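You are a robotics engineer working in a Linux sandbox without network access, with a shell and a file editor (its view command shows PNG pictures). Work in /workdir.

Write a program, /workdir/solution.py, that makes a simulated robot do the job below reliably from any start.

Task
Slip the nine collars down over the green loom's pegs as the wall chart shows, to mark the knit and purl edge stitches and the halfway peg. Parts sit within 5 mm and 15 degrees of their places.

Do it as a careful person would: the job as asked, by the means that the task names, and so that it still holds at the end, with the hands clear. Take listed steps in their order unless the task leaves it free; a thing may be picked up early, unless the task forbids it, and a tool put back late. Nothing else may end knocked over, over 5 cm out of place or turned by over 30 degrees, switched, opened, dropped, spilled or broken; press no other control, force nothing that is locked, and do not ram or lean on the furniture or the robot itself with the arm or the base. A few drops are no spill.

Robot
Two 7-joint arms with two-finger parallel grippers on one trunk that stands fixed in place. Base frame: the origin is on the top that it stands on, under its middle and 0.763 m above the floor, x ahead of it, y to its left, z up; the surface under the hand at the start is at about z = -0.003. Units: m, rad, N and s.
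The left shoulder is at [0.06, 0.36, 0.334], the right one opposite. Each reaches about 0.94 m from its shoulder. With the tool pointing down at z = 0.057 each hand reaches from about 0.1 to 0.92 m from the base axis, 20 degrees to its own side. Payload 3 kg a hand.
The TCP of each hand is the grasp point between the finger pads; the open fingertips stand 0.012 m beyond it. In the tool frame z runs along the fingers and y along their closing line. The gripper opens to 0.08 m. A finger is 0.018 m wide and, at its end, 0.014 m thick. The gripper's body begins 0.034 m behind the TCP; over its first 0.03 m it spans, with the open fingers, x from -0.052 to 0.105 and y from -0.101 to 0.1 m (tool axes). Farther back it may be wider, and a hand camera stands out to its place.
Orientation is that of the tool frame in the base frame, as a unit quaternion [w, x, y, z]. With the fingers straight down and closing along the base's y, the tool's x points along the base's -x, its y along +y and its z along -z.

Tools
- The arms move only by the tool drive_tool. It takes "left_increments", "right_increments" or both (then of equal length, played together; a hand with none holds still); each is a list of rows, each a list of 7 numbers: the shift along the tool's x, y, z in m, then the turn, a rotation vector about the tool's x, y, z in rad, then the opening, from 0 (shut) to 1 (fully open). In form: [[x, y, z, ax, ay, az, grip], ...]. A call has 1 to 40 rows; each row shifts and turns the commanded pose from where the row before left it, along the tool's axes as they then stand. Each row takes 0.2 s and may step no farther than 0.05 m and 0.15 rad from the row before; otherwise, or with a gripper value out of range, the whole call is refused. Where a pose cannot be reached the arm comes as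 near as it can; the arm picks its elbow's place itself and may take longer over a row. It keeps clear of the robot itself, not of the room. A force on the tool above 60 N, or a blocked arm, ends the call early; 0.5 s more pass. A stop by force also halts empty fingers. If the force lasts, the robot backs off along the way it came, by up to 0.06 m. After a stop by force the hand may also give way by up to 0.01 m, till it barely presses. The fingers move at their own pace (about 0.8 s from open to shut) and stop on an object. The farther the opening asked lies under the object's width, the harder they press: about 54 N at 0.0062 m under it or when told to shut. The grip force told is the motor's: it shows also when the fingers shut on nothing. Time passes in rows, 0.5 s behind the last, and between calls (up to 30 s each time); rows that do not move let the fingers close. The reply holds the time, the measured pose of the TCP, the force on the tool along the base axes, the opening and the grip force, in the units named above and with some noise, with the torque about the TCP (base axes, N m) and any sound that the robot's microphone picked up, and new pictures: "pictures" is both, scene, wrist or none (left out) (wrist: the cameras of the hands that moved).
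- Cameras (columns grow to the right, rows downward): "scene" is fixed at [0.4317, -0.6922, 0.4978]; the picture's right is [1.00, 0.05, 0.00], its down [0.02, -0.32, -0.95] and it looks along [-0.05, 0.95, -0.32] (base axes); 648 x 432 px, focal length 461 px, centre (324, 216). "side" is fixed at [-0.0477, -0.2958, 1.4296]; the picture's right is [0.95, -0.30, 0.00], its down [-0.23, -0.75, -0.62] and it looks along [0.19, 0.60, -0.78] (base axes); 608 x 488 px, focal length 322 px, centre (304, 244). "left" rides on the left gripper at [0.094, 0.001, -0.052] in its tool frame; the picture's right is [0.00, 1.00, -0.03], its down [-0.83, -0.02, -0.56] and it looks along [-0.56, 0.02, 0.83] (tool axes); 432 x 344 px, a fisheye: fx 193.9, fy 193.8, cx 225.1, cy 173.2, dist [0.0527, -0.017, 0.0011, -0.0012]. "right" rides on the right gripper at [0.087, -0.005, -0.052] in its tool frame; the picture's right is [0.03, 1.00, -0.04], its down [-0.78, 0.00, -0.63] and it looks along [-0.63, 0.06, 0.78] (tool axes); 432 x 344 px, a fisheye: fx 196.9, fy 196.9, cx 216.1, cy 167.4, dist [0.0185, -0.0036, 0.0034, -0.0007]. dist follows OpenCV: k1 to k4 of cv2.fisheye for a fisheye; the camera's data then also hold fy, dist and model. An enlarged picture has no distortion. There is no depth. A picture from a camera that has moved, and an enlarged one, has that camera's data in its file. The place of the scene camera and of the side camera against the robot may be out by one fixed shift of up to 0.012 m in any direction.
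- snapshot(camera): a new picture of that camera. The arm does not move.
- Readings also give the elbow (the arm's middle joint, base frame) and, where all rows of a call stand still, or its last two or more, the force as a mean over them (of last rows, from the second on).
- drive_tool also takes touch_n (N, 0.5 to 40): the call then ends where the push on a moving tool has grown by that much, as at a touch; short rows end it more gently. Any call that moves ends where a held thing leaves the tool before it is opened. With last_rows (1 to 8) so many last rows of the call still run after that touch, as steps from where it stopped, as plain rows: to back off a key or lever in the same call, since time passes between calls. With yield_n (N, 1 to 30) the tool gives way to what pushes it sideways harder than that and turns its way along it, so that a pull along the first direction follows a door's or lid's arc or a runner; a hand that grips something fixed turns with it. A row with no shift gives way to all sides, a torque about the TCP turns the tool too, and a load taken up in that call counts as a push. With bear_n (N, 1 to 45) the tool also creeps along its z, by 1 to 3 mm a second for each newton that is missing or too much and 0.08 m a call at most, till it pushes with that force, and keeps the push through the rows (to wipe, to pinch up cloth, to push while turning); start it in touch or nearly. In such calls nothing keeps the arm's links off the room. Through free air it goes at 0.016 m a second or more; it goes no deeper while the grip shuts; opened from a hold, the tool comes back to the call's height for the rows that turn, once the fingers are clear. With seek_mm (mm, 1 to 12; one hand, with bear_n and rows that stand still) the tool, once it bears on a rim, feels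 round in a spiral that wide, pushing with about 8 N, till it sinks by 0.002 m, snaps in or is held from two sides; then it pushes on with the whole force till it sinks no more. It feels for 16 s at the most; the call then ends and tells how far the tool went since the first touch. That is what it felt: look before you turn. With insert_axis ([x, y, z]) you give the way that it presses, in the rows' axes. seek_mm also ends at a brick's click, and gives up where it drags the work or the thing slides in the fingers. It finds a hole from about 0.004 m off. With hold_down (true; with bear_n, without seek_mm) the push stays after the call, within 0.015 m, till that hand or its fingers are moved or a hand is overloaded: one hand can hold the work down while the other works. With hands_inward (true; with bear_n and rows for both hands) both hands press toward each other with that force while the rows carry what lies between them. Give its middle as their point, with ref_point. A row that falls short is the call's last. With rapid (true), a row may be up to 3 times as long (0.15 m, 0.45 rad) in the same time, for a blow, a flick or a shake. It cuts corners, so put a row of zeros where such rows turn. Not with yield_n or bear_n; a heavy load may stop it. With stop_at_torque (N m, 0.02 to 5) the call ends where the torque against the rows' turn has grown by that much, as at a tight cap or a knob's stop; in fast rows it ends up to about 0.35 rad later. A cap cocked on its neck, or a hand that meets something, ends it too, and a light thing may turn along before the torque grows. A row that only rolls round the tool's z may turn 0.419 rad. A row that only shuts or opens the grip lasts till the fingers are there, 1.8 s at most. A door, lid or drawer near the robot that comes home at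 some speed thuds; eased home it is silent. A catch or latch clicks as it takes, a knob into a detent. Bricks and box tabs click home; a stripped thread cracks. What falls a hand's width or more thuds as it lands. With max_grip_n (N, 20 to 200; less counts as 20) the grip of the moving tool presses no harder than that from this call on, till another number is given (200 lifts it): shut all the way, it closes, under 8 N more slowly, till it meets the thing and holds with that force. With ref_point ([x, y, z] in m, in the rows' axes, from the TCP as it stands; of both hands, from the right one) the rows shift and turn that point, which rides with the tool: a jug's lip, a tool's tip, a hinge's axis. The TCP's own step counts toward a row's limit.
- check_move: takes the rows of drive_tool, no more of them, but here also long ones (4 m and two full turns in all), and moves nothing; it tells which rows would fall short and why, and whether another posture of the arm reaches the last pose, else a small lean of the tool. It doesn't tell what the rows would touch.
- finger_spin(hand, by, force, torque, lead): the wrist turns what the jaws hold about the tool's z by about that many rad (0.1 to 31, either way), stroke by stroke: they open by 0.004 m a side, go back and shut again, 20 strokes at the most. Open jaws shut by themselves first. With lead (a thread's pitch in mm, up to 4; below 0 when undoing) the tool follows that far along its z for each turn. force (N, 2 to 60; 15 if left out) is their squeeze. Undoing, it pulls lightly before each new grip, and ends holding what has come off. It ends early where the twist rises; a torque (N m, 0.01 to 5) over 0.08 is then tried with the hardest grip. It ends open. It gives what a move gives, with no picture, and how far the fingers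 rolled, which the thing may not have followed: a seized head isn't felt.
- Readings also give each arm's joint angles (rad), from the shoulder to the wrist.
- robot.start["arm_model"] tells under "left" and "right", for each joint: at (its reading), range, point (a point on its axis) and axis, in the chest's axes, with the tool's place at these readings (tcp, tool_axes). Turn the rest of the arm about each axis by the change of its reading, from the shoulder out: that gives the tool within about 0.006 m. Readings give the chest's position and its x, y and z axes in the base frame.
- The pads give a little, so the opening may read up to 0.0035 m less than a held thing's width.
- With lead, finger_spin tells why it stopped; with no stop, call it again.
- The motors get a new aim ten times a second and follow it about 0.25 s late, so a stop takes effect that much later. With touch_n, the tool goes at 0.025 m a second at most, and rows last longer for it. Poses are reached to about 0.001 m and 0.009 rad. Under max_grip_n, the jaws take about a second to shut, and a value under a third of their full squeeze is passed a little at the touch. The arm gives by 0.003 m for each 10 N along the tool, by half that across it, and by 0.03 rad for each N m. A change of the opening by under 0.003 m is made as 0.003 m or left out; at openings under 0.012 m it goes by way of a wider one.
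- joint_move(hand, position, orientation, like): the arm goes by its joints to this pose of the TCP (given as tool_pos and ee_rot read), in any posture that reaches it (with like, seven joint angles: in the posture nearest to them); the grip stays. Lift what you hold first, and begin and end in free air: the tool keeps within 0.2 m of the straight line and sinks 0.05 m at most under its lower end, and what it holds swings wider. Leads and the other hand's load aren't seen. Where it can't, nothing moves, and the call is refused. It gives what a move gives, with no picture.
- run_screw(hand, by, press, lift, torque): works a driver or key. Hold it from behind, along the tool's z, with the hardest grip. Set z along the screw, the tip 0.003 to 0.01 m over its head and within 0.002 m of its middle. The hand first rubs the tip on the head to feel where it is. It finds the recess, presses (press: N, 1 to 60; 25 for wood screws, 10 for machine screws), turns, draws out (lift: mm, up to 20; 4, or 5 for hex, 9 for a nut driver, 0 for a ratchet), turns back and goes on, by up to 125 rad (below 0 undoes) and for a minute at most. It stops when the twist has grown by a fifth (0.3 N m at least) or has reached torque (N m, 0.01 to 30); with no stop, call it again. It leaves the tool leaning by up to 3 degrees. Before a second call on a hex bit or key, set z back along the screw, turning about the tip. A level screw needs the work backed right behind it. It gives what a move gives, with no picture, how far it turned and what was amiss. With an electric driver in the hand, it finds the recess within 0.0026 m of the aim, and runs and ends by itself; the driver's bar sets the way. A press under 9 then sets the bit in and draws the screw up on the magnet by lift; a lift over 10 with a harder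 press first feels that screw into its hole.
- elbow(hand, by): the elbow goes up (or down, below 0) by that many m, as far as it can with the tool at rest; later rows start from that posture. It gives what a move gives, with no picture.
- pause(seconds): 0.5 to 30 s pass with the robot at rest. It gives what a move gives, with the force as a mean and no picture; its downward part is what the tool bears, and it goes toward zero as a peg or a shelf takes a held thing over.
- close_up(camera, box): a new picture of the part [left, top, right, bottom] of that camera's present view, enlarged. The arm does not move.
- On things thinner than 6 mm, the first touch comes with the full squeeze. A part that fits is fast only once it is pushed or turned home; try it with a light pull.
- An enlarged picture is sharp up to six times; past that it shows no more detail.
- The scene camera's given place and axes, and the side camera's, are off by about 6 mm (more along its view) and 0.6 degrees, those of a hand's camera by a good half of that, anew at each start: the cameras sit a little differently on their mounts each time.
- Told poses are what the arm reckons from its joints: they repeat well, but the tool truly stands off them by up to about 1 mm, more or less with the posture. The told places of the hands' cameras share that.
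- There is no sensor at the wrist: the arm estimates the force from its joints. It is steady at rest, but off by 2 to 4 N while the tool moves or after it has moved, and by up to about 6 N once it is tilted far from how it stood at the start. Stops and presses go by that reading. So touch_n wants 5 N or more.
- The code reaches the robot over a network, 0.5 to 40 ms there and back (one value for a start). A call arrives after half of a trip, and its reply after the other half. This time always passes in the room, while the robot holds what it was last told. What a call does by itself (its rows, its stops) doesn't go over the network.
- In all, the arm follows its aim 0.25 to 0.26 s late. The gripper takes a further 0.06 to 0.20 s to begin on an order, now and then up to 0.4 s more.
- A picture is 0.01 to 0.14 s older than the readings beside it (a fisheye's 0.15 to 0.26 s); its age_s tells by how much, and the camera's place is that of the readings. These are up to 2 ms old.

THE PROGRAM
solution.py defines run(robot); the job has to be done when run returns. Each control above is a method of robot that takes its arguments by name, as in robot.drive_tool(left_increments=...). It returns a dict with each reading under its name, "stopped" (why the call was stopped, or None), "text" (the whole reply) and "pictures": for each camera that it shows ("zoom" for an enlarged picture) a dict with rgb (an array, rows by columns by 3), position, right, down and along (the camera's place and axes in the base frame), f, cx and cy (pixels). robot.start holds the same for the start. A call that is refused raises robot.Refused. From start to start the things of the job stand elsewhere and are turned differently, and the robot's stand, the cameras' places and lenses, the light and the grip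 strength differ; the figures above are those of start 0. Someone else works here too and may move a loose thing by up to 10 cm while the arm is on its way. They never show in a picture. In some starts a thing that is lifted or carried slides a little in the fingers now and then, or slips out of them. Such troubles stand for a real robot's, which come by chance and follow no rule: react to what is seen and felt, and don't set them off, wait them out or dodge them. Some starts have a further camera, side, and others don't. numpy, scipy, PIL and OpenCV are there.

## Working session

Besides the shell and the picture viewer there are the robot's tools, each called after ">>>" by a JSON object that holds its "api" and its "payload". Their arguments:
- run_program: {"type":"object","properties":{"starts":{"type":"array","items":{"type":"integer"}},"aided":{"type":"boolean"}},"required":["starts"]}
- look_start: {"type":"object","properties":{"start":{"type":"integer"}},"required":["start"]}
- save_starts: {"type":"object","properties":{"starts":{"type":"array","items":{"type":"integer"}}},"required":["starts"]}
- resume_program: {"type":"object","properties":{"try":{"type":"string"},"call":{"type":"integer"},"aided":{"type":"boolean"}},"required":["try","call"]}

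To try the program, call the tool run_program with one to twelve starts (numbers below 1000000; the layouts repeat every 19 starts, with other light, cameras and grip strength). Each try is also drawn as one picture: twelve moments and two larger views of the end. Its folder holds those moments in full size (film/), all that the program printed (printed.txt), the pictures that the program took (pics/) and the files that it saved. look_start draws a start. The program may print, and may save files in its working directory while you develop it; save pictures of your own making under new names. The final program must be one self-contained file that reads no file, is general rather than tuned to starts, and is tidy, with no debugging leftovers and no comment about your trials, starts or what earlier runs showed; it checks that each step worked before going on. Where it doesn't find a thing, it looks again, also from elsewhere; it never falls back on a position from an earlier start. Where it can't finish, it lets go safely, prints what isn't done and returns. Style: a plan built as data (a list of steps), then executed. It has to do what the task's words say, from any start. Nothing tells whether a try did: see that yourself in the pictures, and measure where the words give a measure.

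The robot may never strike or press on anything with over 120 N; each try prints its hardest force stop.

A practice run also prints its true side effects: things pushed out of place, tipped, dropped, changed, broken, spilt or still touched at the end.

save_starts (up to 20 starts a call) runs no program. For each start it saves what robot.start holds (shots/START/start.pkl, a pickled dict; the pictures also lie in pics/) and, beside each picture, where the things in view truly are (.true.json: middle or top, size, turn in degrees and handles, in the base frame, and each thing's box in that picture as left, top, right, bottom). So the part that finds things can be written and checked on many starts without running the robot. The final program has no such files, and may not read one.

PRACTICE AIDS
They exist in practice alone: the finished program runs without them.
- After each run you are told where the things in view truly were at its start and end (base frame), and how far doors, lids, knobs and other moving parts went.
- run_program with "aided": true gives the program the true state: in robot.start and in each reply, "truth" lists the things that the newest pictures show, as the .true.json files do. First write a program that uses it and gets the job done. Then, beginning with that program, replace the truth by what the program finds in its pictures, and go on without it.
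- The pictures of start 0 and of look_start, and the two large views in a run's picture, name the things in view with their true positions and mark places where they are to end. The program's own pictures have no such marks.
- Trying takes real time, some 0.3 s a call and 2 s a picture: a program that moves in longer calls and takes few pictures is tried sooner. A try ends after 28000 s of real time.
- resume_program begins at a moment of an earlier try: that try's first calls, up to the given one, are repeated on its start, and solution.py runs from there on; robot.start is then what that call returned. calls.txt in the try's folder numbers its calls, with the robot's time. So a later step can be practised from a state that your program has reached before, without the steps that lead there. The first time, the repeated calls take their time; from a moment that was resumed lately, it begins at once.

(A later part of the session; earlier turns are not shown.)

```bash
cd /workdir && cat src/p3*.py src/p4*.py src/p5*.py
```

```text
# ---------------------------------------------------------------- the loom and the stand

@dataclass
class Placing:
    """Where a flat shape lies, how it is turned and how large it is."""
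    centre: np.ndarray
    yaw: float
    scale: float

    def points(self, shape):
        return self.centre + self.scale * shape @ turn([0, 0, self.yaw])[:, :2].T


class Loom(Placing):
    """The loom; its centre is at the height of the peg heads."""

    @property
    def heads(self):
        return self.points(PLACES)

    @property
    def table_z(self):
        return self.centre[2] - HEAD_Z * self.scale

    @property
    def rails(self):
        """Points along the middle of the rails' tops."""
        points = self.points(np.r_[PLACES, (PLACES + np.roll(PLACES, 1, 0)) / 2])
        return points + (RAIL_Z - HEAD_Z) * self.scale * UP

    @property
    def body(self):
        """Points along the rails and on the webs that join the loom's tips to its middle."""
        web = np.linspace(PLACES[HALF - 2:HALF + 1], PLACES[[39, 36, 33]], 8).reshape(-1, 2)
        return np.r_[self.rails, self.points(np.r_[web, -web])]

    def seat(self, peg):
        """The middle of a collar that is right down on this peg."""
        return self.heads[peg] + (RAIL_Z + COLLAR_H / 2 - HEAD_Z) * self.scale * UP

    def fitted(self, measured, rescale):
        """The loom that lies best on the measured heads {place: point}."""
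        seen = np.array(list(measured.values()))
        model, flat = PLACES[list(measured)] @ [1, 1j], seen[:, :2] @ [1, 1j]
        spread = model - model.mean()
        gain = np.vdot(spread, flat) / np.vdot(spread, spread)
        gain = gain if rescale else gain / abs(gain) * self.scale
        centre = flat.mean() - gain * model.mean()
        return Loom(np.array([centre.real, centre.imag, np.median(seen[:, 2])]),
                    float(np.angle(gain)), float(abs(gain)))

    def around(self, point, reach):
        return [int(i) for i in np.flatnonzero(norm((self.heads - point)[:, :2]) < reach)]


class Stand(Placing):
    """The collar stand; its centre is on its top."""

    @property
    def pins(self):
        return self.points(PINS) + (PIN_Z - STAND_Z) * self.scale * UP

    @property
    def top(self):
        grid = np.meshgrid(np.linspace(-0.5, 0.5, 56), np.linspace(-0.5, 0.5, 23))
        return self.points(STAND_SIZE * np.stack(grid, -1).reshape(-1, 2))

    def covers(self, point):
        offset = (point - self.centre) @ turn([0, 0, self.yaw])
        return (abs(offset[:2]) < self.scale * STAND_SIZE / 2 + MM).all()

    def outline(self):
        corners = self.points(STAND_SIZE / 2 * [(1, 1), (-1, 1), (-1, -1), (1, -1)])
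        return joined([(np.linspace(a, b, count), np.tile(unit(b - a), (count, 1)))
                       for a, b, count in zip(corners, np.roll(corners, -1, 0), (50, 25) * 2)])

    def pin_outline(self):
        return joined([arc(pin, 0.85 * PIN_R * self.scale, *np.eye(3)[:2], np.arange(12) * np.pi / 6)
                       for pin in self.pins])

    def refined(self, views):
        """The stand laid on its edges in closer views and turned so that its pins match, or None."""
        def stand(x):
            return Stand(at_height(x, self.centre[2]), x[2], self.scale)

        def match(candidate):
            return agreement(views, lambda view: candidate.pin_outline())

        x = fit_outline(views, lambda view, x: stand(x).outline(), [*self.centre[:2], self.yaw],
                        [4 * MM, 4 * MM, 0.05], (15, 8, 3))
        best = max(stand(x), stand(x + [0, 0, np.pi]), key=match)
        return best if match(best) > 0.25 else None

    def tracked(self, views, place):
        """The stand shifted to where close views of a place show its edges and pins."""
        points, tangents = joined([self.outline(), self.pin_outline()])
        near = norm(points - place) < 0.033
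        if near.sum() < 30:
            return self
        shift, match = best_shift(views, lambda view: (points[near], tangents[near]),
                                  [6 * MM, 6 * MM, 1.2 * MM], 0.4 * MM)
        return replace(self, centre=self.centre + shift * [1, 1, 0]) if match > 0.5 else self


class Ground:
    """A wide view laid flat on a level plane."""
    STEP = 2.5 * MM

    def __init__(self, view, z):
        self.points = at_height(view.place, z) + lattice([0.4, 0.55, 0], self.STEP)[:, :, 0]
        sight = (self.points - view.place) @ view.tool
        self.seen = view.shows(self.points) & (-sight[..., 0] < 2 * sight[..., 2])
        tone = view.tones(self.points)
        self.red, self.green, self.blue = np.moveaxis(tone - np.median(tone[self.seen], 0), -1, 0)

    @cached_property
    def room(self):
        """Per cell: how far the bare table top extends around it."""
        tint = cv2.blur(np.hypot(self.red - self.green, self.blue - self.green), (3, 3))
        bare = (tint < 0.25) & (ndimage.gaussian_gradient_magnitude(self.green, 1) < 0.05)
        return ndimage.distance_transform_edt(bare & self.seen) * self.STEP

    def read(self, image, points):
        cells = np.moveaxis((points - self.points[0, 0])[..., :2] / self.STEP, -1, 0)
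        return ndimage.map_coordinates(image, cells, order=1)

    def locate(self, mask, shape, weights, scales):
        """Centre, yaw and scale at which weighted points cover the mask best, and how well."""
        wide, fine = (cv2.GaussianBlur(np.float32(mask & self.seen), (0, 0), s) for s in (3, 1.5))
        half, guesses = int(1.2 * norm(shape).max() / self.STEP), []
        for yaw in np.radians(np.arange(-180, 0, 3)):
            for scale in scales:
                cells = Placing(np.zeros(3), yaw, scale / self.STEP).points(shape)[:, :2]
                kernel = np.zeros((2 * half + 1, 2 * half + 1), np.float32)
                np.add.at(kernel, tuple(np.rint(cells + half).astype(int).T), weights)
                cover = cv2.filter2D(wide, -1, kernel, borderType=cv2.BORDER_CONSTANT)
                centre = self.points.reshape(-1, 3)[cover.argmax()]
                guesses.append((cover.max(), [*centre[:2], yaw, scale]))
        x = np.array(max(guesses)[1])
        for image in (wide, fine):
            best = optimize.minimize(
                lambda x: -weights @ self.read(image, Placing(at_height(x, 0), *x[2:]).points(shape)),
                x, method="Nelder-Mead",
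                options={"initial_simplex": np.vstack([x, x + np.diag([0.004, 0.004, 0.02, 0.02])])})
            x = best.x
        return x[:2], x[2], x[3], -best.fun


def find_loom(view, table_z):
    """The rough place of the green loom in a wide view from above, or None."""
    ground = Ground(view, table_z + RAIL_Z)
    green = (ground.green - ground.blue > 0.35) & (ground.green - ground.red > -0.08)
    centre, yaw, scale, cover = ground.locate(green, PLACES, np.ones(COUNT) / COUNT, (0.92, 1, 1.08))
    if cover < 0.55 or not 0.8 < scale < 1.2:
        return None
    return Loom(at_height(centre, table_z + HEAD_Z * scale), yaw, scale)


def find_stand(view, loom):
    """The rough place of the brown stand near the loom in a wide view from above, or None."""
    scale, z = loom.scale, loom.table_z + STAND_Z * loom.scale
    ground = Ground(view, z)
    brown = (ground.red - ground.green > 0.08) & (ground.red - ground.blue > 0.12)
    brown &= (ground.green < -0.15) & (ground.points[..., 0] > 0)
    brown &= norm(ground.points - loom.centre) < 0.42
    shape = lattice([*STAND_SIZE / 2 + 12 * MM, 0], 3 * MM).reshape(-1, 3)[:, :2]
    inside = (abs(shape) < STAND_SIZE / 2).all(1)
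    weights = inside / inside.sum() - ~inside / (~inside).sum()
    centre, yaw, _, cover = ground.locate(brown, shape, weights, [scale])
    return Stand(at_height(centre, z), yaw, scale) if cover > 0.45 else None


def peg_near(views, head, scale):
    """The shift to the likeliest peg right by this head, and its match."""
    return best_shift(views, lambda view: peg_outline(view, head, scale),
                      [1.8 * MM, 1.8 * MM, 1.2 * MM], 0.3 * MM)


def places_at(end):
    """The places on both sides of the tip peg that comes before this end place."""
    return [(end + i) % COUNT for i in range(-6, 6)]


def measure_pegs(views, loom, end, reach):
    """The heads {place: point} that all views show at one end, within reach of the loom's.

    The rails' pegs look alike when counted one off; the tip peg settles which is which.
    """
    heads, scale, places = loom.heads, loom.scale, places_at(end)
    shifts = lattice(reach, 1 * MM).reshape(-1, 3)
    weights, match = {end: 0, (end - 1) % COUNT: 3}, 0
    for view, place in product(views, places):
        slack = round(0.8 * MM * view.picture["f"] / norm(heads[place] - view.place))
        outline = peg_outline(view, heads[place], scale)
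        match = match + weights.get(place, 1) * view.match(outline, shifts, slack)
    heads, measured = heads + shifts[match.argmax()], {}
    for place in places:
        shift, match = peg_near(views, heads[place], scale)
        head = fit_outline(views, lambda view, x: peg_outline(view, x, scale, stem=False),
                           heads[place] + shift, [1 * MM] * 3, (3, 2))
        worst = min(agreement([view], lambda v: peg_outline(v, head, scale)) for view in views)
        if match > 0.5 and worst > 0.3:
            measured[place] = head
    return measured if peg_near(views, heads[end - 1], scale)[1] > 0.35 else {}



# ---------------------------------------------------------------- the collars

CIRCLE = np.arange(24) * np.pi / 12
SIDE_ON = 1.15  # from this slant on, a collar's hole no longer shows
POSES = [UP, *(heading(a) for a in np.arange(10) * np.pi / 10),
         *(unit(heading(a) + UP) for a in np.arange(10) * np.pi / 5)]


@dataclass(eq=False)
class Collar:
    """A collar's pose, with its colour and its outline's match once it has been measured."""
    centre: np.ndarray
    axis: np.ndarray
    scale: float
    colour: str = None
    match: float = 0.0

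    @property
    def upright(self):
        return abs(self.axis[2]) > np.cos(0.3)

    @property
    def half_height(self):
        return self.extent(UP) / 2

    def extent(self, direction):
        cos = min(abs(self.axis @ direction), 1.0)
        return self.scale * (COLLAR_H * cos + 2 * COLLAR_R * np.sqrt(1 - cos ** 2))

    def overlaps(self, other):
        return norm((other.centre - self.centre)[:2]) < 7.5 * MM

    def resting_at(self, view, z):
        """The collar moved along the line of sight till it rests on a surface of this height."""
        sight = self.centre - view.place
        return replace(self, centre=view.place + sight * (z + self.half_height - view.place[2]) / sight[2])

    def facing(self, view):
        """Its axis and its radius toward the camera, the direction across, and the view's slant."""
        eye = unit(view.place - self.centre)
        axis = self.axis if self.axis @ eye > 0 else -self.axis
        near = unit(eye - (eye @ axis) * axis)
        return axis, near, np.cross(axis, near), np.arccos(min(eye @ axis, 1.0))

    def outline(self, view, slant=None):
        """Its silhouette and, unless the slant is side-on, its near face with the hole."""
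        axis, near, across, own_slant = self.facing(view)
        slant = own_slant if slant is None else slant
        radius, half = COLLAR_R * self.scale, COLLAR_H * self.scale / 2 * axis
        front = np.linspace(-1.35, 1.35, 14)
        parts = [arc(self.centre + half, radius, -near, across, front),
                 arc(self.centre - half, radius, near, across, front)]
        along = np.linspace(-0.8, 0.8, 9 if slant > 0.6 else 3)[:, None] * half
        parts += [(self.centre + side * radius * across + along, np.tile(axis, (len(along), 1)))
                  for side in (-1, 1)]
        if slant < SIDE_ON:
            parts += [arc(self.centre + half, radius, near, across, front[1::2]),
                      arc(self.centre + half, MOUTH_R * self.scale, near, across, CIRCLE)]
        return joined(parts)

    def surface(self, view):
        """Points on its near face, or on its side where that shows more."""
        axis, near, across, slant = self.facing(view)
        half = COLLAR_H * self.scale / 2 * axis
        if slant < 0.8:
            return arc(self.centre + half, 0.84 * COLLAR_R * self.scale, near, across, CIRCLE)[0]
        return joined([arc(self.centre + part * half, COLLAR_R * self.scale, near, across,
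                           np.linspace(-0.7, 0.7, 8)) for part in (-0.6, 0, 0.6)])[0]

    def tint(self, views, enough=0.5):
        """The colour of its surface in these views, if enough of it has that of a collar."""
        tones = np.concatenate([view.tones(self.surface(view)) for view in views])
        red, blue = tones[:, 0] - tones[:, 1], tones[:, 2] - tones[:, 1]
        if np.mean((blue > 0.25) & (blue > red) & (red > 0)) > enough:
            return "purple"
        if np.mean((red > 0.35) & (red - blue > 0.7)) > enough:
            return "orange"
        return "white" if np.mean((abs(red) < 0.22) & (abs(blue + 0.11) < 0.29)) > 0.5 else None

    def blending(self, view):
        """On how many sides its own tone goes on beyond it, as with a pattern and not a thing."""
        around = np.stack([arc(self.centre, radius, *view.axes[:2], CIRCLE)[0]
                           for radius in np.linspace(1.5, 2.7, 10) * COLLAR_R * self.scale])
        unlike = norm(view.tones(around) - np.median(view.tones(self.surface(view)), 0))
        return np.mean(unlike.min(0) < 0.2)

    def stands_out(self, views):
        return self.match > 0.63 or np.mean([self.blending(view) for view in views]) < 0.36

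    def support(self, view):
        """How well its outline lies on edges; its weakest side, or its hole, counts half."""
        pixels, _, doubled = view.trace(self.outline(view))
        hits = (view.read(view.directions, pixels) * doubled).sum(-1)
        bearings = unit(pixels - view.project(self.centre))
        sides = np.exp(6 * bearings @ bearings.T)
        weakest = (sides @ hits / sides.sum(1)).min()
        if self.facing(view)[3] < SIDE_ON:
            weakest = min(weakest, hits[-len(CIRCLE):].mean())
        return (hits.mean() + weakest) / 2

    def refined(self, views):
        """The collar laid on the nearest edges; its height changes only if several views tell it."""
        _, near, across, _ = self.facing(views[0])

        def collar(x):
            return Collar(self.centre + x[:3], unit(self.axis + x[3] * near + x[4] * across),
                          self.scale)

        rise, searches = (MM, (6, 4, 2)) if len(views) > 1 else (0.1 * MM, (4, 3, 2))
        slants = {view: self.facing(view)[3] for view in views}
        found = collar(fit_outline(views, lambda view, x: collar(x).outline(view, slants[view]),
                                   np.zeros(5), [MM, MM, rise, 0.1, 0.1], searches))
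        return replace(found, colour=found.tint(views),
                       match=float(np.mean([found.support(view) for view in views])))


def likeliest(views, guesses):
    """The collar that fits the views best, from one rough guess for each of POSES."""
    others = sorted(guesses[1:], key=lambda guess: -guess.match)[:2]
    upright, *others = (guess.refined(views) for guess in [guesses[0], *others])
    other = max(others, key=lambda collar: collar.match)
    return other if other.match > upright.match + 0.1 else upright


def find_collars(view, centre, scale):
    """The collars that a view from above shows on the level around centre."""
    shifts, peaks, found = lattice([20 * MM, 20 * MM, 0], 0.4 * MM)[:, :, 0], [], []
    for middle in centre + lattice([0.08, 0.08, 0], 0.04).reshape(-1, 3):
        match = np.max([view.match(Collar(middle, axis, scale).outline(view), shifts)
                        for axis in POSES], 0) * view.shows(middle + shifts, 12)
        best = (match > 0.45) & (match == ndimage.maximum_filter(match, 15))
        peaks += zip(match[best], middle + shifts[best])
    for _, place in sorted(peaks, key=lambda peak: -peak[0])[:40]:
        if all(norm(place - other.centre) > 7 * MM for other in found):
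            collar = measure_collar([view], place, [2.5 * MM, 2.5 * MM, 0], scale)
            if collar:
                found.append(collar)
    return found


def measure_collar(views, place, reach, scale, enough=0.33):
    """The collar that the views show within reach of the place, or None."""
    guesses = []
    for axis in POSES:
        shift, match = best_shift(views, Collar(place, axis, scale).outline, reach, 0.5 * MM)
        guesses.append(Collar(place + shift, axis, scale, match=match))
    collar = likeliest(views, guesses)
    return collar if collar.colour and collar.match > enough else None


def colour_on(views, seat, scale):
    """The colour of the collar that is down at this seat on a peg, or None."""
    shift, match = best_shift(views, Collar(seat + MM * UP, UP, scale).outline,
                              [1.6 * MM, 1.6 * MM, 3.2 * MM], 0.4 * MM)
    collar = Collar(seat + MM * UP + shift, UP, scale).refined(views)
    off = collar.centre - seat
    down = match > 0.4 and norm(off[:2]) < 3 * MM and off[2] < 6 * MM
    return collar.tint(views, enough=0.3) if down else None


def measure_hold(view, held, gap):
    """How far a collar held upright has shifted and leans in the fingers, and the match."""
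    centre, closing, found = view.tcp + view.tool @ held.centre, view.tool[:, 1], []
    scale = 0.96 * held.scale  # its rounded edges shorten the silhouette
    flattening = 1 - min((gap + 0.5 * MM) / (2 * COLLAR_R * scale), 1)
    for lean in np.linspace(-0.6, 0.6, 13):
        axis = view.tool @ [np.sin(lean), 0, np.cos(lean)]
        points, tangents = Collar(centre, axis, scale).outline(view, SIDE_ON)
        aside = (points - centre) @ closing
        points -= flattening * aside[:, None] * closing
        free = abs(aside) < 0.85 * COLLAR_R * scale
        shift, match = drift(view, (points[free], tangents[free]), [0.6 * MM, 5 * MM])
        found.append((shift, lean, match))
    return max(found, key=lambda fit: fit[2] - 0.2 * abs(fit[1]))


def hangs_on_pad(view, held, gap):
    """Whether a collar that was held upright has gone along with one of the opened fingers."""
    aside = np.array([0, gap / 2 - COLLAR_R * held.scale, 0])
    fits = (measure_hold(view, replace(held, centre=held.centre + side * aside), gap) for side in (1, -1))
    return any(match > 0.72 and norm(shift) < 2.5 * MM for shift, _, match in fits)


# ---------------------------------------------------------------- room for the fingers

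@dataclass
class Grasp:
    """A pose of the upright tool around a collar."""
    tcp: np.ndarray
    yaw: float
    span: float   # of the collar between the fingers, as it lies
    width: float  # once the fingers have turned it straight
    merit: float


def posts(tops, radius):
    """Obstacles as upright posts: rows of x, y, the top's z and the radius."""
    return np.c_[np.reshape(tops, (-1, 3)), np.full(len(tops), radius)]


def clearance(obstacles, tcp, yaw, span, width):
    """The least room between the obstacles and the fingers as they close from span to width."""
    x, y, z = ((obstacles[:, :3] - tcp) @ tool_axes(yaw)).T
    inner = (width - SQUEEZES[0]) / 2
    outer = (span + PLAY) / 2 + FINGER_THICK + 0.5 * np.maximum(-z - 5 * MM, 0)
    beyond = np.stack([abs(x) - FINGER_HALF_WIDTH, np.maximum(inner - abs(y), abs(y) - outer)], -1)
    distance = norm(np.maximum(beyond, 0)) + np.minimum(beyond.max(-1), 0)
    return np.min(distance - obstacles[:, 3], initial=4 * MM)


def plan_grasp(arm, collar, obstacles, offsets, wanted_yaw, avoided_yaws=()):
    """The roomiest grasp with the collar at one of these offsets along the tool's x, or None.

    Offsets near the first are preferred. A collar that is not upright is gripped across its
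    axis or, failing that, by its faces.
    """
    foot = collar.centre[2] - collar.half_height
    z = max(foot + TIP_LIFT, collar.centre[2] - 2.5 * MM) + TIP_Z
    distance = norm(obstacles[:, :2] - collar.centre[:2])
    near = obstacles[(3.5 * MM < distance) & (distance < 0.05) & (obstacles[:, 2] > foot + 4 * MM)]
    grasps = []
    for yaw in arm.yaws(collar.centre, 93):
        span = width = 2 * COLLAR_R * collar.scale
        cost = 0.15 * MM * abs(yaw - wanted_yaw)
        cost += 2 * MM * sum(abs(np.sin(yaw - avoided)) < 0.25 for avoided in avoided_yaws)
        if not collar.upright:
            closing = heading(yaw + np.pi / 2)
            askew, span = abs(collar.axis @ closing), collar.extent(closing)
            width = width if askew < 0.45 else COLLAR_H * collar.scale
            cost += np.interp(askew, [0, 0.45, 0.8, 1], [0, 6.5 * MM, 6.5 * MM, 4.5 * MM])
        for offset in offsets:
            tcp = at_height(collar.centre + offset * heading(yaw), z)
            room = clearance(near, tcp, yaw, span, width)
            if room > -2.5 * MM and arm.allows(tcp, yaw):
                merit = min(room, 3 * room - 2 * MM) - cost - 0.4 * abs(offset - offsets[0])
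                merit -= max(abs(offset) - 4.5 * MM, 0)  # only the pads' edges would hold it
                grasps.append(Grasp(tcp, yaw, span, width, merit))
    return max(grasps, key=lambda grasp: grasp.merit, default=None)
```

```bash
cd /workdir && sed -n 1,290p src/p6*.py
```

```text
# ---------------------------------------------------------------- the job

OVERVIEWS = np.array([(0.39, 0.1, 0.28), (0.36, 0.0, 0.33), (0.43, 0.17, 0.33)])
PARKING, RESTING = np.array([(0.36, 0.63, 0.45), (0.44, 0.12, 0.2)])
SWINGS = (0.0, 0.6, -0.6, 1.1, -1.1)


def end_of(peg):
    return HALF if abs(peg - HALF) < HALF / 2 else 0


def pegs_at(end):
    return [peg for peg in CHART if end_of(peg) == end]


class Job:
    """What is known of the table, and the actions on it."""

    def __init__(self, robot):
        self.arms = [Arm(robot, name) for name in ("left", "right")]
        self.setback_kinds = Failed, robot.Refused, ValueError, cv2.error
        self.arm = self.loom = self.stand = self.ground = None
        self.surveyed = False
        self.fresh_end = None  # the loom's end (place 0 or HALF) that this arm measured last
        self.marks = {}        # peg of the chart -> colour of the collar seen down on it
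        self.loose = []        # collars seen elsewhere
        self.stations = []     # places not yet searched for collars
        self.suspects = []     # places where a collar may just have been left
        self.misses = []       # place and yaw of grasps that did not work
        self.held = None       # the collar between the fingers, in the tool frame
        self.aside = np.zeros(3)  # how far the loom has been moved to uncover collars
        self.setbacks = 0

    @property
    def swing(self):
        """After each setback, things are looked at from another side."""
        return SWINGS[self.setbacks % len(SWINGS)]

    @property
    def overview(self):
        return OVERVIEWS[self.setbacks % len(OVERVIEWS)], 0.0, 0.5

    @property
    def travel_z(self):
        """The TCP's height at which a held collar clears the pegs."""
        return self.loom.centre[2] + 26 * MM if self.loom else 0.06

    def is_marked(self, peg):
        return self.marks.get(peg) == COLOURS[CHART[peg]]

    def seated(self, pegs):
        return [Collar(self.loom.seat(peg), UP, self.loom.scale, self.marks[peg]) for peg in pegs]

    def is_placed(self, collar):
        return any(map(collar.overlaps, self.seated(filter(self.is_marked, CHART))))

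    def is_by_rail(self, collar):
        """Whether the collar lies on the table in the loom's slot or close beside the loom."""
        low = collar.centre[2] < self.loom.table_z + 12 * MM
        return low and bool(self.loom.around(collar.centre, 30 * MM))

    def in_bounds(self, point, margin=0.0):
        """Whether a collar can have got here, from the stand or on its way to the pegs."""
        areas = [(self.loom, 0.19), (self.stand, 0.23) if self.stand else (self.loom, 0.35)]
        near = any(norm((point - thing.centre)[:2]) < reach + margin for thing, reach in areas)
        return near and 0 < point[0] < self.loom.centre[0] + 0.13 + margin

    def surroundings(self, collar):
        """The stand and the loose collars as obstacles, but for this collar."""
        parts, scale = [posts([], 0.0)], self.loom.scale
        if self.stand:
            parts += [posts(self.stand.pins, PIN_R * scale), posts(self.stand.top, 0.0)]
        for other in self.loose:
            if other is not collar and other.match > 0.5:
                radius = (1 if other.upright else 1.2) * COLLAR_R * scale
                parts.append(posts([other.centre + 12 * MM * UP], radius))
        return np.concatenate(parts)

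    def obstacles(self, collar):
        """All that may be in the fingers' way, but for this collar."""
        loom, scale = self.loom, self.loom.scale
        tops = [loom.seat(peg) + COLLAR_H / 2 * UP for peg in self.marks]
        return np.r_[posts(loom.heads[1:] + HEAD_R * UP, HEAD_R * scale),
                     posts(loom.rails, RAIL_R * scale), posts(tops, COLLAR_R * scale),
                     self.surroundings(collar)]

    # ------------------------------------------------------------ choosing an arm

    def park(self, arm):
        if arm is self.arm:
            arm.travel(*self.overview)
        arm.travel(PARKING * [1, arm.side, 1], 0.8 * arm.side)

    def arm_for(self, point, *later):
        """The arm that best reaches the point and, if it can, the later ones too."""
        return min(self.arms, key=lambda arm: (
            arm.strain(point) > 0.04,
            sum(map(arm.strain, [point, *later])) + 0.02 * (arm is not self.arm)))

    def use(self, arm):
        """Work with this arm from now on, with the other out of the way."""
        if arm is not self.arm:
            self.park(next(other for other in self.arms if other is not arm))
            self.arm, self.fresh_end = arm, None
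            arm.travel(*self.overview)
        if not arm.calibrated:
            arm.travel(*self.overview)
            arm.calibrate()

    # ------------------------------------------------------------ looking

    def survey(self):
        """Find the loom, the stand and the collars on and around the stand."""
        self.use(self.arm or min(self.arms, key=lambda arm: norm(arm.tcp - OVERVIEWS[0])))
        self.arm.opening = FULL_GAP
        self.arm.travel(*self.overview)
        view = self.arm.snapshot()
        rough = find_loom(view, self.loom.table_z if self.loom else -3 * MM)
        if not rough:
            raise Failed("the loom is not in sight")
        self.use(self.arm_for(rough.heads[HALF], rough.heads[0]))
        self.measure_loom(rough)
        self.ground, self.stand = Ground(view, self.loom.table_z), find_stand(view, self.loom)
        base = self.stand or self.loom
        middle = at_height(base.centre, self.loom.table_z + 10 * MM)
        grid = lattice([0.3, 0.3, 0], 0.15).reshape(-1, 3) + [0.075, 0, 0]
        grid = middle + grid[norm(grid).argsort()] @ turn([0, 0, -base.yaw])
        views = [self.look_down(place) for place in grid[:2]]
        self.stand, self.loose = self.stand and self.stand.refined(views), []
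        if not self.stand and self.setbacks < len(OVERVIEWS):
            raise Failed("the stand is not in sight")
        for view, place in zip(views, grid):
            self.note_collars(view, place)
        for place in self.suspects:
            if norm((grid[:2] - place)[:, :2]).min() > 0.06:
                self.search(at_height(place, middle[2]))
        ends = [at_height(self.loom.heads[places_at(end)].mean(0), middle[2]) for end in (0, HALF)]
        self.stations = [place for place in (*grid[:2], *ends, *grid[2:]) if self.in_bounds(place, 0.06)]
        self.suspects, self.surveyed = [], True

    def view_end(self, loom, end, reach, swing):
        """Views of one end of the loom, and the peg heads measured in them."""
        middle = loom.heads[places_at(end)].mean(0) - 12 * MM * UP
        for extra in (0.0, 0.35):
            views = self.arm.look_twice(middle, 0.06, swing + extra)
            heads = measure_pegs(views, loom, end, reach)
            if len(heads) >= 7:
                return views, heads
        raise Failed("the loom's pegs are not where they were expected")

    def measure_loom(self, rough):
        """Measure both ends of the loom and tell them apart by the missing peg at the arrow."""
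        heads, pegged = {}, {}
        for end in (HALF, 0):
            views, seen = self.view_end(rough, end, [14 * MM] * 3, self.swing)
            _, pegged[end] = peg_near(views, rough.fitted(seen, rescale=False).heads[end], rough.scale)
            heads |= seen
        if abs(pegged[0] - pegged[HALF]) < 0.17 or min(pegged.values()) > 0.45:
            raise Failed("it is unclear which end of the loom bears the arrow")
        loom = rough.fitted(heads, rescale=True)
        if np.mean([norm((loom.heads[place] - head)[:2]) for place, head in heads.items()]) > 1.2 * MM:
            raise Failed("the loom's two ends do not fit together")
        loom.yaw += np.pi * (pegged[0] > pegged[HALF])
        self.loom, self.fresh_end = loom, None

    def inspect(self, end, expected=()):
        """Measure one end of the loom and note its collars; the expected pegs must show marked."""
        unseen = set(expected)
        for swing in SWINGS[:3]:
            views, heads = self.view_end(self.loom, end, [6 * MM, 6 * MM, 3 * MM], self.swing + swing)
            if 0 in heads:
                raise Failed("the loom is not where it was")
            self.loom, self.fresh_end = self.loom.fitted(heads, rescale=False), end
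            for peg in pegs_at(end):
                colour = colour_on(views, self.loom.seat(peg), self.loom.scale)
                if colour:
                    self.marks[peg] = colour
                if colour and self.is_marked(peg):
                    unseen.discard(peg)
            if not unseen:
                return
        for peg in filter(self.is_marked, unseen):
            del self.marks[peg]
        raise Failed(f"the right collar does not show on pegs {sorted(unseen)}")

    def look_down(self, place):
        if self.arm.strain(place) > 0.1:
            self.use(self.arm_for(place))
        return self.arm.look_down(place, self.swing)

    def search(self, place):
        with suppress(OutOfReach):
            self.note_collars(self.look_down(place), place)

    def note_collars(self, view, place):
        """Add the collars that a view from above shows around a place to the loose ones."""
        loom = self.loom
        for seen in find_collars(view, place, loom.scale):
            collar = seen.resting_at(view, loom.table_z + STAND_Z * loom.scale)
            on_stand = self.stand and self.stand.covers(collar.centre)
            if not on_stand and not loom.around(collar.centre, 12 * MM):
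                collar = seen.resting_at(view, loom.table_z)
            twins = [other for other in self.loose if other.overlaps(collar)]
            new = not self.is_placed(collar) and all(twin.match < collar.match for twin in twins)
            if new and self.in_bounds(collar.centre):
                self.add_loose(collar)

    def add_loose(self, collar):
        self.loose = [collar, *(other for other in self.loose if not other.overlaps(collar))]

    def look_closely(self, guess):
        """Replace a loose collar by what two close views show of it; returns that, or None."""
        self.loose.remove(guess)
        try:
            views = self.arm.look_twice(guess.centre, 0.036, self.swing)
        except OutOfReach:
            return None
        collar = measure_collar(views, guess.centre, [7 * MM, 7 * MM, 13 * MM], guess.scale)
        self.stand = self.stand and self.stand.tracked(views, guess.centre)
        if not collar and self.is_by_rail(guess):  # the rails may hide it but from right above
            views = [self.look_down(guess.centre)]
            collar = measure_collar(views, guess.centre, [4 * MM, 4 * MM, 0], guess.scale, 0.47)
        flat = collar and collar.centre[2] - collar.half_height < self.loom.table_z - 4 * MM
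        if not collar or flat or self.is_placed(collar) or not collar.stands_out(views):
            return None
        self.add_loose(collar)
        return collar

    def choose(self, colour, peg):
        """Find and measure a loose collar of this colour, with the arm for it in use."""
        head = self.loom.heads[peg]

        def rank(collar):
            arm = self.arm_for(collar.centre, head)
            grasp = self.grasp_for(arm, collar)
            merit = grasp.merit if grasp else -1.0
            in_the_way = bool(self.loom.around(collar.centre, 15 * MM))
            return (merit > -2 * MM, collar.match > 0.45, in_the_way, arm is self.arm,
                    collar.upright, merit)

        passed = []
        while True:
            choices = [c for c in self.loose if c.colour == colour and c not in passed]
            if choices:
                guess = max(choices, key=rank)
                self.use(self.arm_for(guess.centre, head))
                collar = self.look_closely(guess)
                if collar and collar.colour == colour:
                    if self.grasp_for(self.arm, collar):
                        return collar
                    passed.append(collar)
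            elif self.stations:
                self.search(self.stations.pop(0))
            elif any(map(self.is_by_rail, passed)):
                return max(filter(self.is_by_rail, passed), key=lambda collar: collar.match)
            else:
                raise Failed(f"no loose {colour} collar is in sight and in reach")

    def hold_in(self, view):
        """Where the held collar's lower mouth is in the tool frame; fails unless it is upright."""
        shift, lean, match = measure_hold(view, self.held, self.arm.gap)
        if match < 0.42:
            raise Failed("the collar does not show between the fingers")
        if norm(shift) > 2.2 * MM or abs(lean) > 0.25:
            raise Failed("the collar has moved between the fingers")
        slide = shift @ view.tool * [0.6, 1, 2]  # it slides down more readily than sideways
        return self.held.centre + slide + [0, 0, COLLAR_H * self.held.scale / 2]

    # ------------------------------------------------------------ handling

    def grasp_for(self, arm, collar):
        offsets = MM * np.array([0 if collar.upright else -2.5, 0, -2.5, 2.5, -4.5, 4.5, -6.5, 6.5])
        avoided = [yaw for place, yaw in self.misses if norm((place - collar.centre)[:2]) < 6 * MM]
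        if len(avoided) > 1 and self.is_by_rail(collar):
            return None
        return plan_grasp(arm, collar, self.obstacles(collar), offsets, arm.bearing(collar.centre),
                          avoided)

    def pick(self, collar):
        """Grip a collar lightly and lift it clear."""
        arm, grasp = self.arm, self.grasp_for(self.arm, collar)
        if not grasp:
            raise Failed("the collar is out of reach")
        self.misses.append((collar.centre, grasp.yaw))
        arm.opening = grasp.span + PLAY
        arm.travel(at_height(grasp.tcp, self.travel_z), grasp.yaw)
        if arm.lower(grasp.tcp) > 3 * MM:
            raise Failed("the fingers met something beside the collar")
```

```bash
cd /workdir && sed -n 291,545p src/p6*.py; cat dev/ed.py; cat dev/slot.py; cat dev/fin.py
```

```text
        for squeeze in SQUEEZES:
            if arm.grip(grasp.width - squeeze):
                break
            arm.grip(grasp.span + PLAY)
        else:
            raise Failed("the fingers do not feel the collar")
        self.held = replace(collar, centre=(collar.centre - arm.tcp) @ arm.axes * [1, 0, 1],
                            axis=collar.axis @ arm.axes)
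        self.loose = [other for other in self.loose if other is not collar]
        self.carry(arm.rise, self.travel_z)
        if collar.upright:
            self.hold_in(arm.look_at_hold(self.held))
        self.misses.pop()

    def carry(self, move, *target):
        """Make a move with the held collar; where the hold wavers, go on only if it is back."""
        for _ in range(TRIES):
            with suppress(Slipped):
                return move(*target)
            if not self.arm.settles(pressing=True):
                break
        raise Failed("the collar slipped in the fingers")

    def release_on_peg(self):
        """Let go of the collar; if it hangs on a pad, open wider and wipe it off on the rail."""
        arm, loom = self.arm, self.loom
        arm.grip(2 * COLLAR_R * loom.scale + RELEASE_PLAY)
        held, self.held = self.held, None
        arm.rise(loom.centre[2] + 8 * MM)
        if hangs_on_pad(arm.look_at_hold(held), held, arm.gap):
            arm.grip(arm.opening + 3 * MM)
            arm.lower(at_height(arm.aim, loom.table_z + RAIL_Z * loom.scale + TIP_Z))
        arm.rise(self.travel_z)
        arm.opening += RELEASE_PLAY  # the jaws make only large changes exactly

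    def slip_on(self, peg):
        """Carry the held collar to a peg, slip it well down over the head and let go."""
        arm, loom = self.arm, self.loom
        head = loom.heads[peg]
        grasp = plan_grasp(arm, Collar(head - 10 * MM * UP, UP, loom.scale),
                           posts(loom.heads[1:], HEAD_R * loom.scale), self.held.centre[:1], arm.yaw)
        if not grasp:
            raise Failed(f"peg {peg} is out of reach")
        self.carry(arm.travel, at_height(grasp.tcp, self.travel_z), grasp.yaw)
        view = arm.look(head + 4 * MM * UP, 0.036)
        mouth = self.hold_in(view)
        in_view = [i for i in loom.around(head, 0.036)
                   if i and (loom.heads[i] - head) @ heading(grasp.yaw) < 5 * MM]
        shift, match = drift(view, joined([peg_outline(view, loom.heads[i], loom.scale)
                                           for i in in_view]), [3 * MM, 3 * MM])
        if match < 0.3 or norm(shift) > 2.5 * MM:
            raise Failed("the loom is not where it was")
        head += shift + drift(view, peg_outline(view, head + shift, loom.scale), [0.6 * MM] * 2)[0]
        down = head - 14 * MM * UP - view.tool @ mouth
        if arm.lower(down) > 4 * MM and arm.lower(down, pace=1 * MM) > 11 * MM:
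            raise Failed(f"the collar does not go over peg {peg}")
        self.release_on_peg()

    def free_spots(self, tilt, taker):
        """Spots of bare table in reach of the taker, each with a yaw of the hand, the best first."""
        arm, ground = self.arm, self.ground
        spots = at_height(arm.aim, self.loom.table_z) + lattice([0.36, 0.42, 0], 0.015).reshape(-1, 3)
        spots = np.array([spot for spot in spots if 0.1 < spot[0] < self.loom.centre[0] + 0.05
                          and max(arm.strain(spot), taker.strain(spot)) < 0.03
                          and self.in_bounds(spot, -0.02)])
        things = KDTree(self.obstacles(None)[:, :2])

        def room(points, enough):
            bare = np.minimum(ground.read(ground.room, points), enough)
            return np.minimum(bare, things.query(points[:, :2])[0] - 6 * MM)

        options, bearings = [], np.array([arm.bearing(spot) for spot in spots])
        for swing in np.linspace(-1.4, 1.4, 9):
            yaws = bearings + swing
            merit = room(spots, 0.04) - 0.05 * norm(spots - arm.aim) - MM * abs(yaws - arm.yaw)
            if tilt:
                merit += room(spots + 0.078 * np.array([heading(yaw) for yaw in yaws]), 0.03)
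            options += zip(merit, spots, yaws)
        for _, spot, yaw in sorted(options, key=lambda option: -option[0]):
            if arm.allows(spot, yaw) and arm.allows(spot, yaw, tilt):
                yield spot, yaw

    def set_down(self, tilt, taker):
        """Put the held collar on a free spot of the table, with the hand so tilted."""
        for spot, yaw in islice(self.free_spots(tilt, taker), 0, 150, 3):
            axes = tool_axes(yaw, tilt)
            collar = replace(self.held, centre=axes @ self.held.centre, axis=axes @ self.held.axis)
            tip, box, body = HAND_CORNERS @ axes[2]
            z = spot[2] + MM - min(collar.centre[2] - collar.half_height, tip, box)
            if self.loom.around(spot + 0.06 * heading(yaw), 0.12):
                z = max(z, self.loom.centre[2] + 6 * MM - body)
            tcp = at_height(spot - collar.centre, z)
            above = at_height(tcp, self.travel_z), yaw, tilt
            if self.arm.can_take([above, (tcp, yaw, tilt)]):
                self.carry(self.arm.travel, *above)
                self.arm.lower(tcp)
                self.arm.grip(self.arm.opening + 2 * RELEASE_PLAY)
                self.held = None
                self.arm.rise(self.travel_z)
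                return
        raise Failed("there is no free spot on the table")

    def lay_ready(self, taker):
        """Put the held collar down, on its face if it can be turned, and find it there again."""
        lying = abs(self.held.axis @ tool_axes(0, RIGHTING_TILT)[2]) > abs(self.held.axis[2]) + 0.2
        self.set_down(RIGHTING_TILT if lying else 0.0, taker)
        self.search(at_height(self.arm.tcp, self.loom.table_z + 5 * MM))

    def move_loom(self, shift):
        """Lift the loom by the two pegs at its middle and set it down so far aside."""
        self.use(self.arm_for(self.loom.centre))
        self.inspect(0)
        arm, loom = self.arm, self.loom
        across = 2 * (loom.heads[MIDDLE_PEG] - loom.centre)
        tcp = at_height(loom.centre, loom.rails[0, 2] + TIP_LIFT + TIP_Z)
        yaw = min((yaw for yaw in arm.yaws(tcp, 93) if arm.allows(tcp + shift, yaw)),
                  key=lambda yaw: abs(unit(across) @ heading(yaw)) + 0.03 * abs(yaw - arm.bearing(tcp)))
        arm.opening = wide = norm(across) + 14 * MM
        arm.travel(at_height(tcp, self.travel_z), yaw)
        if arm.lower(tcp) > 3 * MM:
            raise Failed("the fingers met something on the loom")
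        try:
            arm.grip(norm(across) - MM)
            if arm.gap < norm(across):
                raise Failed("the fingers do not hold the loom")
            way = [(place + 25 * MM * UP, yaw, 0.0) for place in (tcp, tcp + shift)]
            arm.go(way, 2.5 * MM)
            if arm.lower(tcp + shift) > 2 * MM:
                arm.go(way[::-1], 2.5 * MM)
                raise Failed("something lies where the loom was to go")
        finally:
            arm.lower(at_height(arm.aim, tcp[2]))
            arm.grip(wide)
            moved = at_height(arm.tcp - tcp, 0)
            self.loom, self.aside = replace(loom, centre=loom.centre + moved), self.aside + moved
        arm.rise(self.travel_z)

    def uncover(self, collar):
        """Move the loom away from a collar that lies in its slot or too close beside it."""
        self.use(self.arm_for(self.loom.centre))
        self.arm.travel(self.loom.centre + [0.16, 0, 0.26], 0.0, 0.5)
        ground, body = Ground(self.arm.snapshot(), self.loom.table_z), KDTree(self.loom.body[:, :2])
        things, clutter = self.surroundings(collar), ground.points[ground.seen & (ground.room == 0), :2]
        clutter = clutter[abs(body.query(clutter)[0] - 0.06) < 0.035]

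        def merit(shift):
            freed = min(body.query((collar.centre - shift)[:2])[0], 18 * MM)
            room = np.min(body.query(things[:, :2] - shift[:2])[0] - things[:, 3], initial=11 * MM)
            covered = np.sqrt(np.sum(body.query(clutter - shift[:2])[0] < 12 * MM)) * 2 * MM
            return 5 * (freed + room) - covered - 0.3 * norm(shift) + 0.3 * self.swing * shift[1]

        places = lattice([0.045, 0.045, 0], 3 * MM).reshape(-1, 3)
        self.suspects, self.misses = [collar.centre], []
        self.move_loom(max(places[norm(places) < 0.043] - self.aside, key=merit))

    # ------------------------------------------------------------ the steps of the plan

    def mark(self, peg, colour):
        """Get a collar of this colour down on the peg."""
        for _ in range(5):
            if self.is_marked(peg):
                return
            if peg in self.marks:
                wrong, = self.seated([peg])
                del self.marks[peg]
                self.pick(wrong)
                self.lay_ready(self.arm)
            collar, head = self.choose(colour, peg), self.loom.heads[peg]
            if not self.grasp_for(self.arm, collar):
                self.uncover(collar)
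                raise Failed("the loom had to be moved away from the collar")
            if not collar.upright or self.arm.strain(head) > 0.04:
                self.pick(collar)
                self.lay_ready(self.arm_for(head) if collar.upright else self.arm)
                continue
            if self.fresh_end != end_of(peg):
                self.inspect(end_of(peg))
            if peg not in self.marks:
                self.pick(collar)
                self.slip_on(peg)
                self.inspect(end_of(peg), [peg])
        if not self.is_marked(peg):
            raise Failed(f"no {colour} collar came to stand upright within reach")

    def put_loom_back(self):
        if norm(self.aside) > 3 * MM:
            self.move_loom(-self.aside)

    def check(self, end):
        """See that the collars at this end of the loom are still down on their pegs."""
        self.inspect(end, list(filter(self.is_marked, pegs_at(end))))

    def get_clear(self):
        """Lift the hand, and put down what it may still hold."""
        if self.arm:
            self.arm.rise(self.travel_z)
            self.suspects = self.suspects[-2:] + [self.arm.tcp]
        if self.held:
            self.set_down(0.0, self.arm)
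            self.suspects.append(self.arm.tcp)

    def attempt(self, step):
        """Carry out a step, after a setback with a fresh look at everything; True if it worked."""
        for _ in range(TRIES):
            try:
                if not self.surveyed:
                    self.get_clear()
                    self.survey()
                step.action(self, *step.arguments)
                return True
            except self.setback_kinds as reason:
                print(f"Setback ({step.text}): {reason}")
                self.setbacks, self.surveyed = self.setbacks + 1, False
        return False

    def withdraw(self):
        """End with empty hands, well above the table."""
        for _ in range(TRIES):
            try:
                self.get_clear()
                if self.arm:
                    self.arm.travel(RESTING, 0.0, 0.5)
                return
            except self.setback_kinds as reason:
                print(f"Setback (withdrawing): {reason}")


@dataclass
class Step:
    text: str
    action: callable
    arguments: tuple


PLAN = [
    *(Step(f"{kind} collar on peg {peg}", Job.mark, (peg, COLOURS[kind]))
      for peg, kind in CHART.items()),
    Step("loom back in its place", Job.put_loom_back, ()),
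    Step("check of the halfway peg", Job.check, (HALF,)),
    Step("check of the edge pegs", Job.check, (0,)),
]


def run(robot):
    job = Job(robot)
    for _ in range(ROUNDS):
        undone = [step for step in PLAN if job.setbacks > PATIENCE or not job.attempt(step)]
        if not undone and all(map(job.is_marked, CHART)):
            break
    job.withdraw()
    missing = [f"{kind} collar on peg {peg}" for peg, kind in CHART.items() if not job.is_marked(peg)]
    print("Not done: " + "; ".join(missing) if missing else "All nine collars are down on their pegs.")
def sub(path, old, new):
    s=open('/workdir/src/'+path).read()
    assert s.count(old)==1,(path,s.count(old),old[:60])
    open('/workdir/src/'+path,'w').write(s.replace(old,new))
def block(path, start, end, new):
    s=open('/workdir/src/'+path).read()
    assert s.count(start)==1,(path,s.count(start),start)
    i=s.index(start); j=s.index(end,i+len(start)) if end else len(s)
    open('/workdir/src/'+path,'w').write(s[:i]+new+s[j:])


PATIENCE=6
_so=Job.slip_on; _n=0
def _s(self,peg):
    global _n
    if peg==3 and _n<1:
        _n+=1; a=self.arm; h=self.loom.heads
        k=int(self.loom.centre[0]*1e7)%3
        p=[(h[2]+h[135])/2,(h[5]+h[132])/2,(h[1]+h[136])/2][k]
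        self.carry(a.travel,at_height(p,a.aim[2]),a.yaw); a.lower(at_height(p,p[2]+.017)); o=a.opening; a.grip(o+.008); a.opening=o; a.rise(self.travel_z)
        _LOG.append(['DROP',[p],None,None]); print('drop at',p.round(3))
    _so(self,peg)
Job.slip_on=_s
import sys,glob,cv2,numpy as np
from vis0 import save
ims=[]
for run in sys.argv[1:]:
    fs=sorted(glob.glob(run+'/pics/*zoom.png'),key=lambda f:int(f.split('/')[-1].split('_')[0]))
    for f in (fs[-3],fs[-1]):
        im=cv2.imread(f)[...,::-1]; im=np.clip(255*(im/255.)**.6*1.1,0,255).astype(np.uint8)
        im=cv2.resize(im[60:420,36:396],(200,200),interpolation=cv2.INTER_AREA); cv2.putText(im,run.split('start')[1],(3,14),0,.5,(255,0,0)); ims.append(im)
save('v/a.png',ims,6)
```

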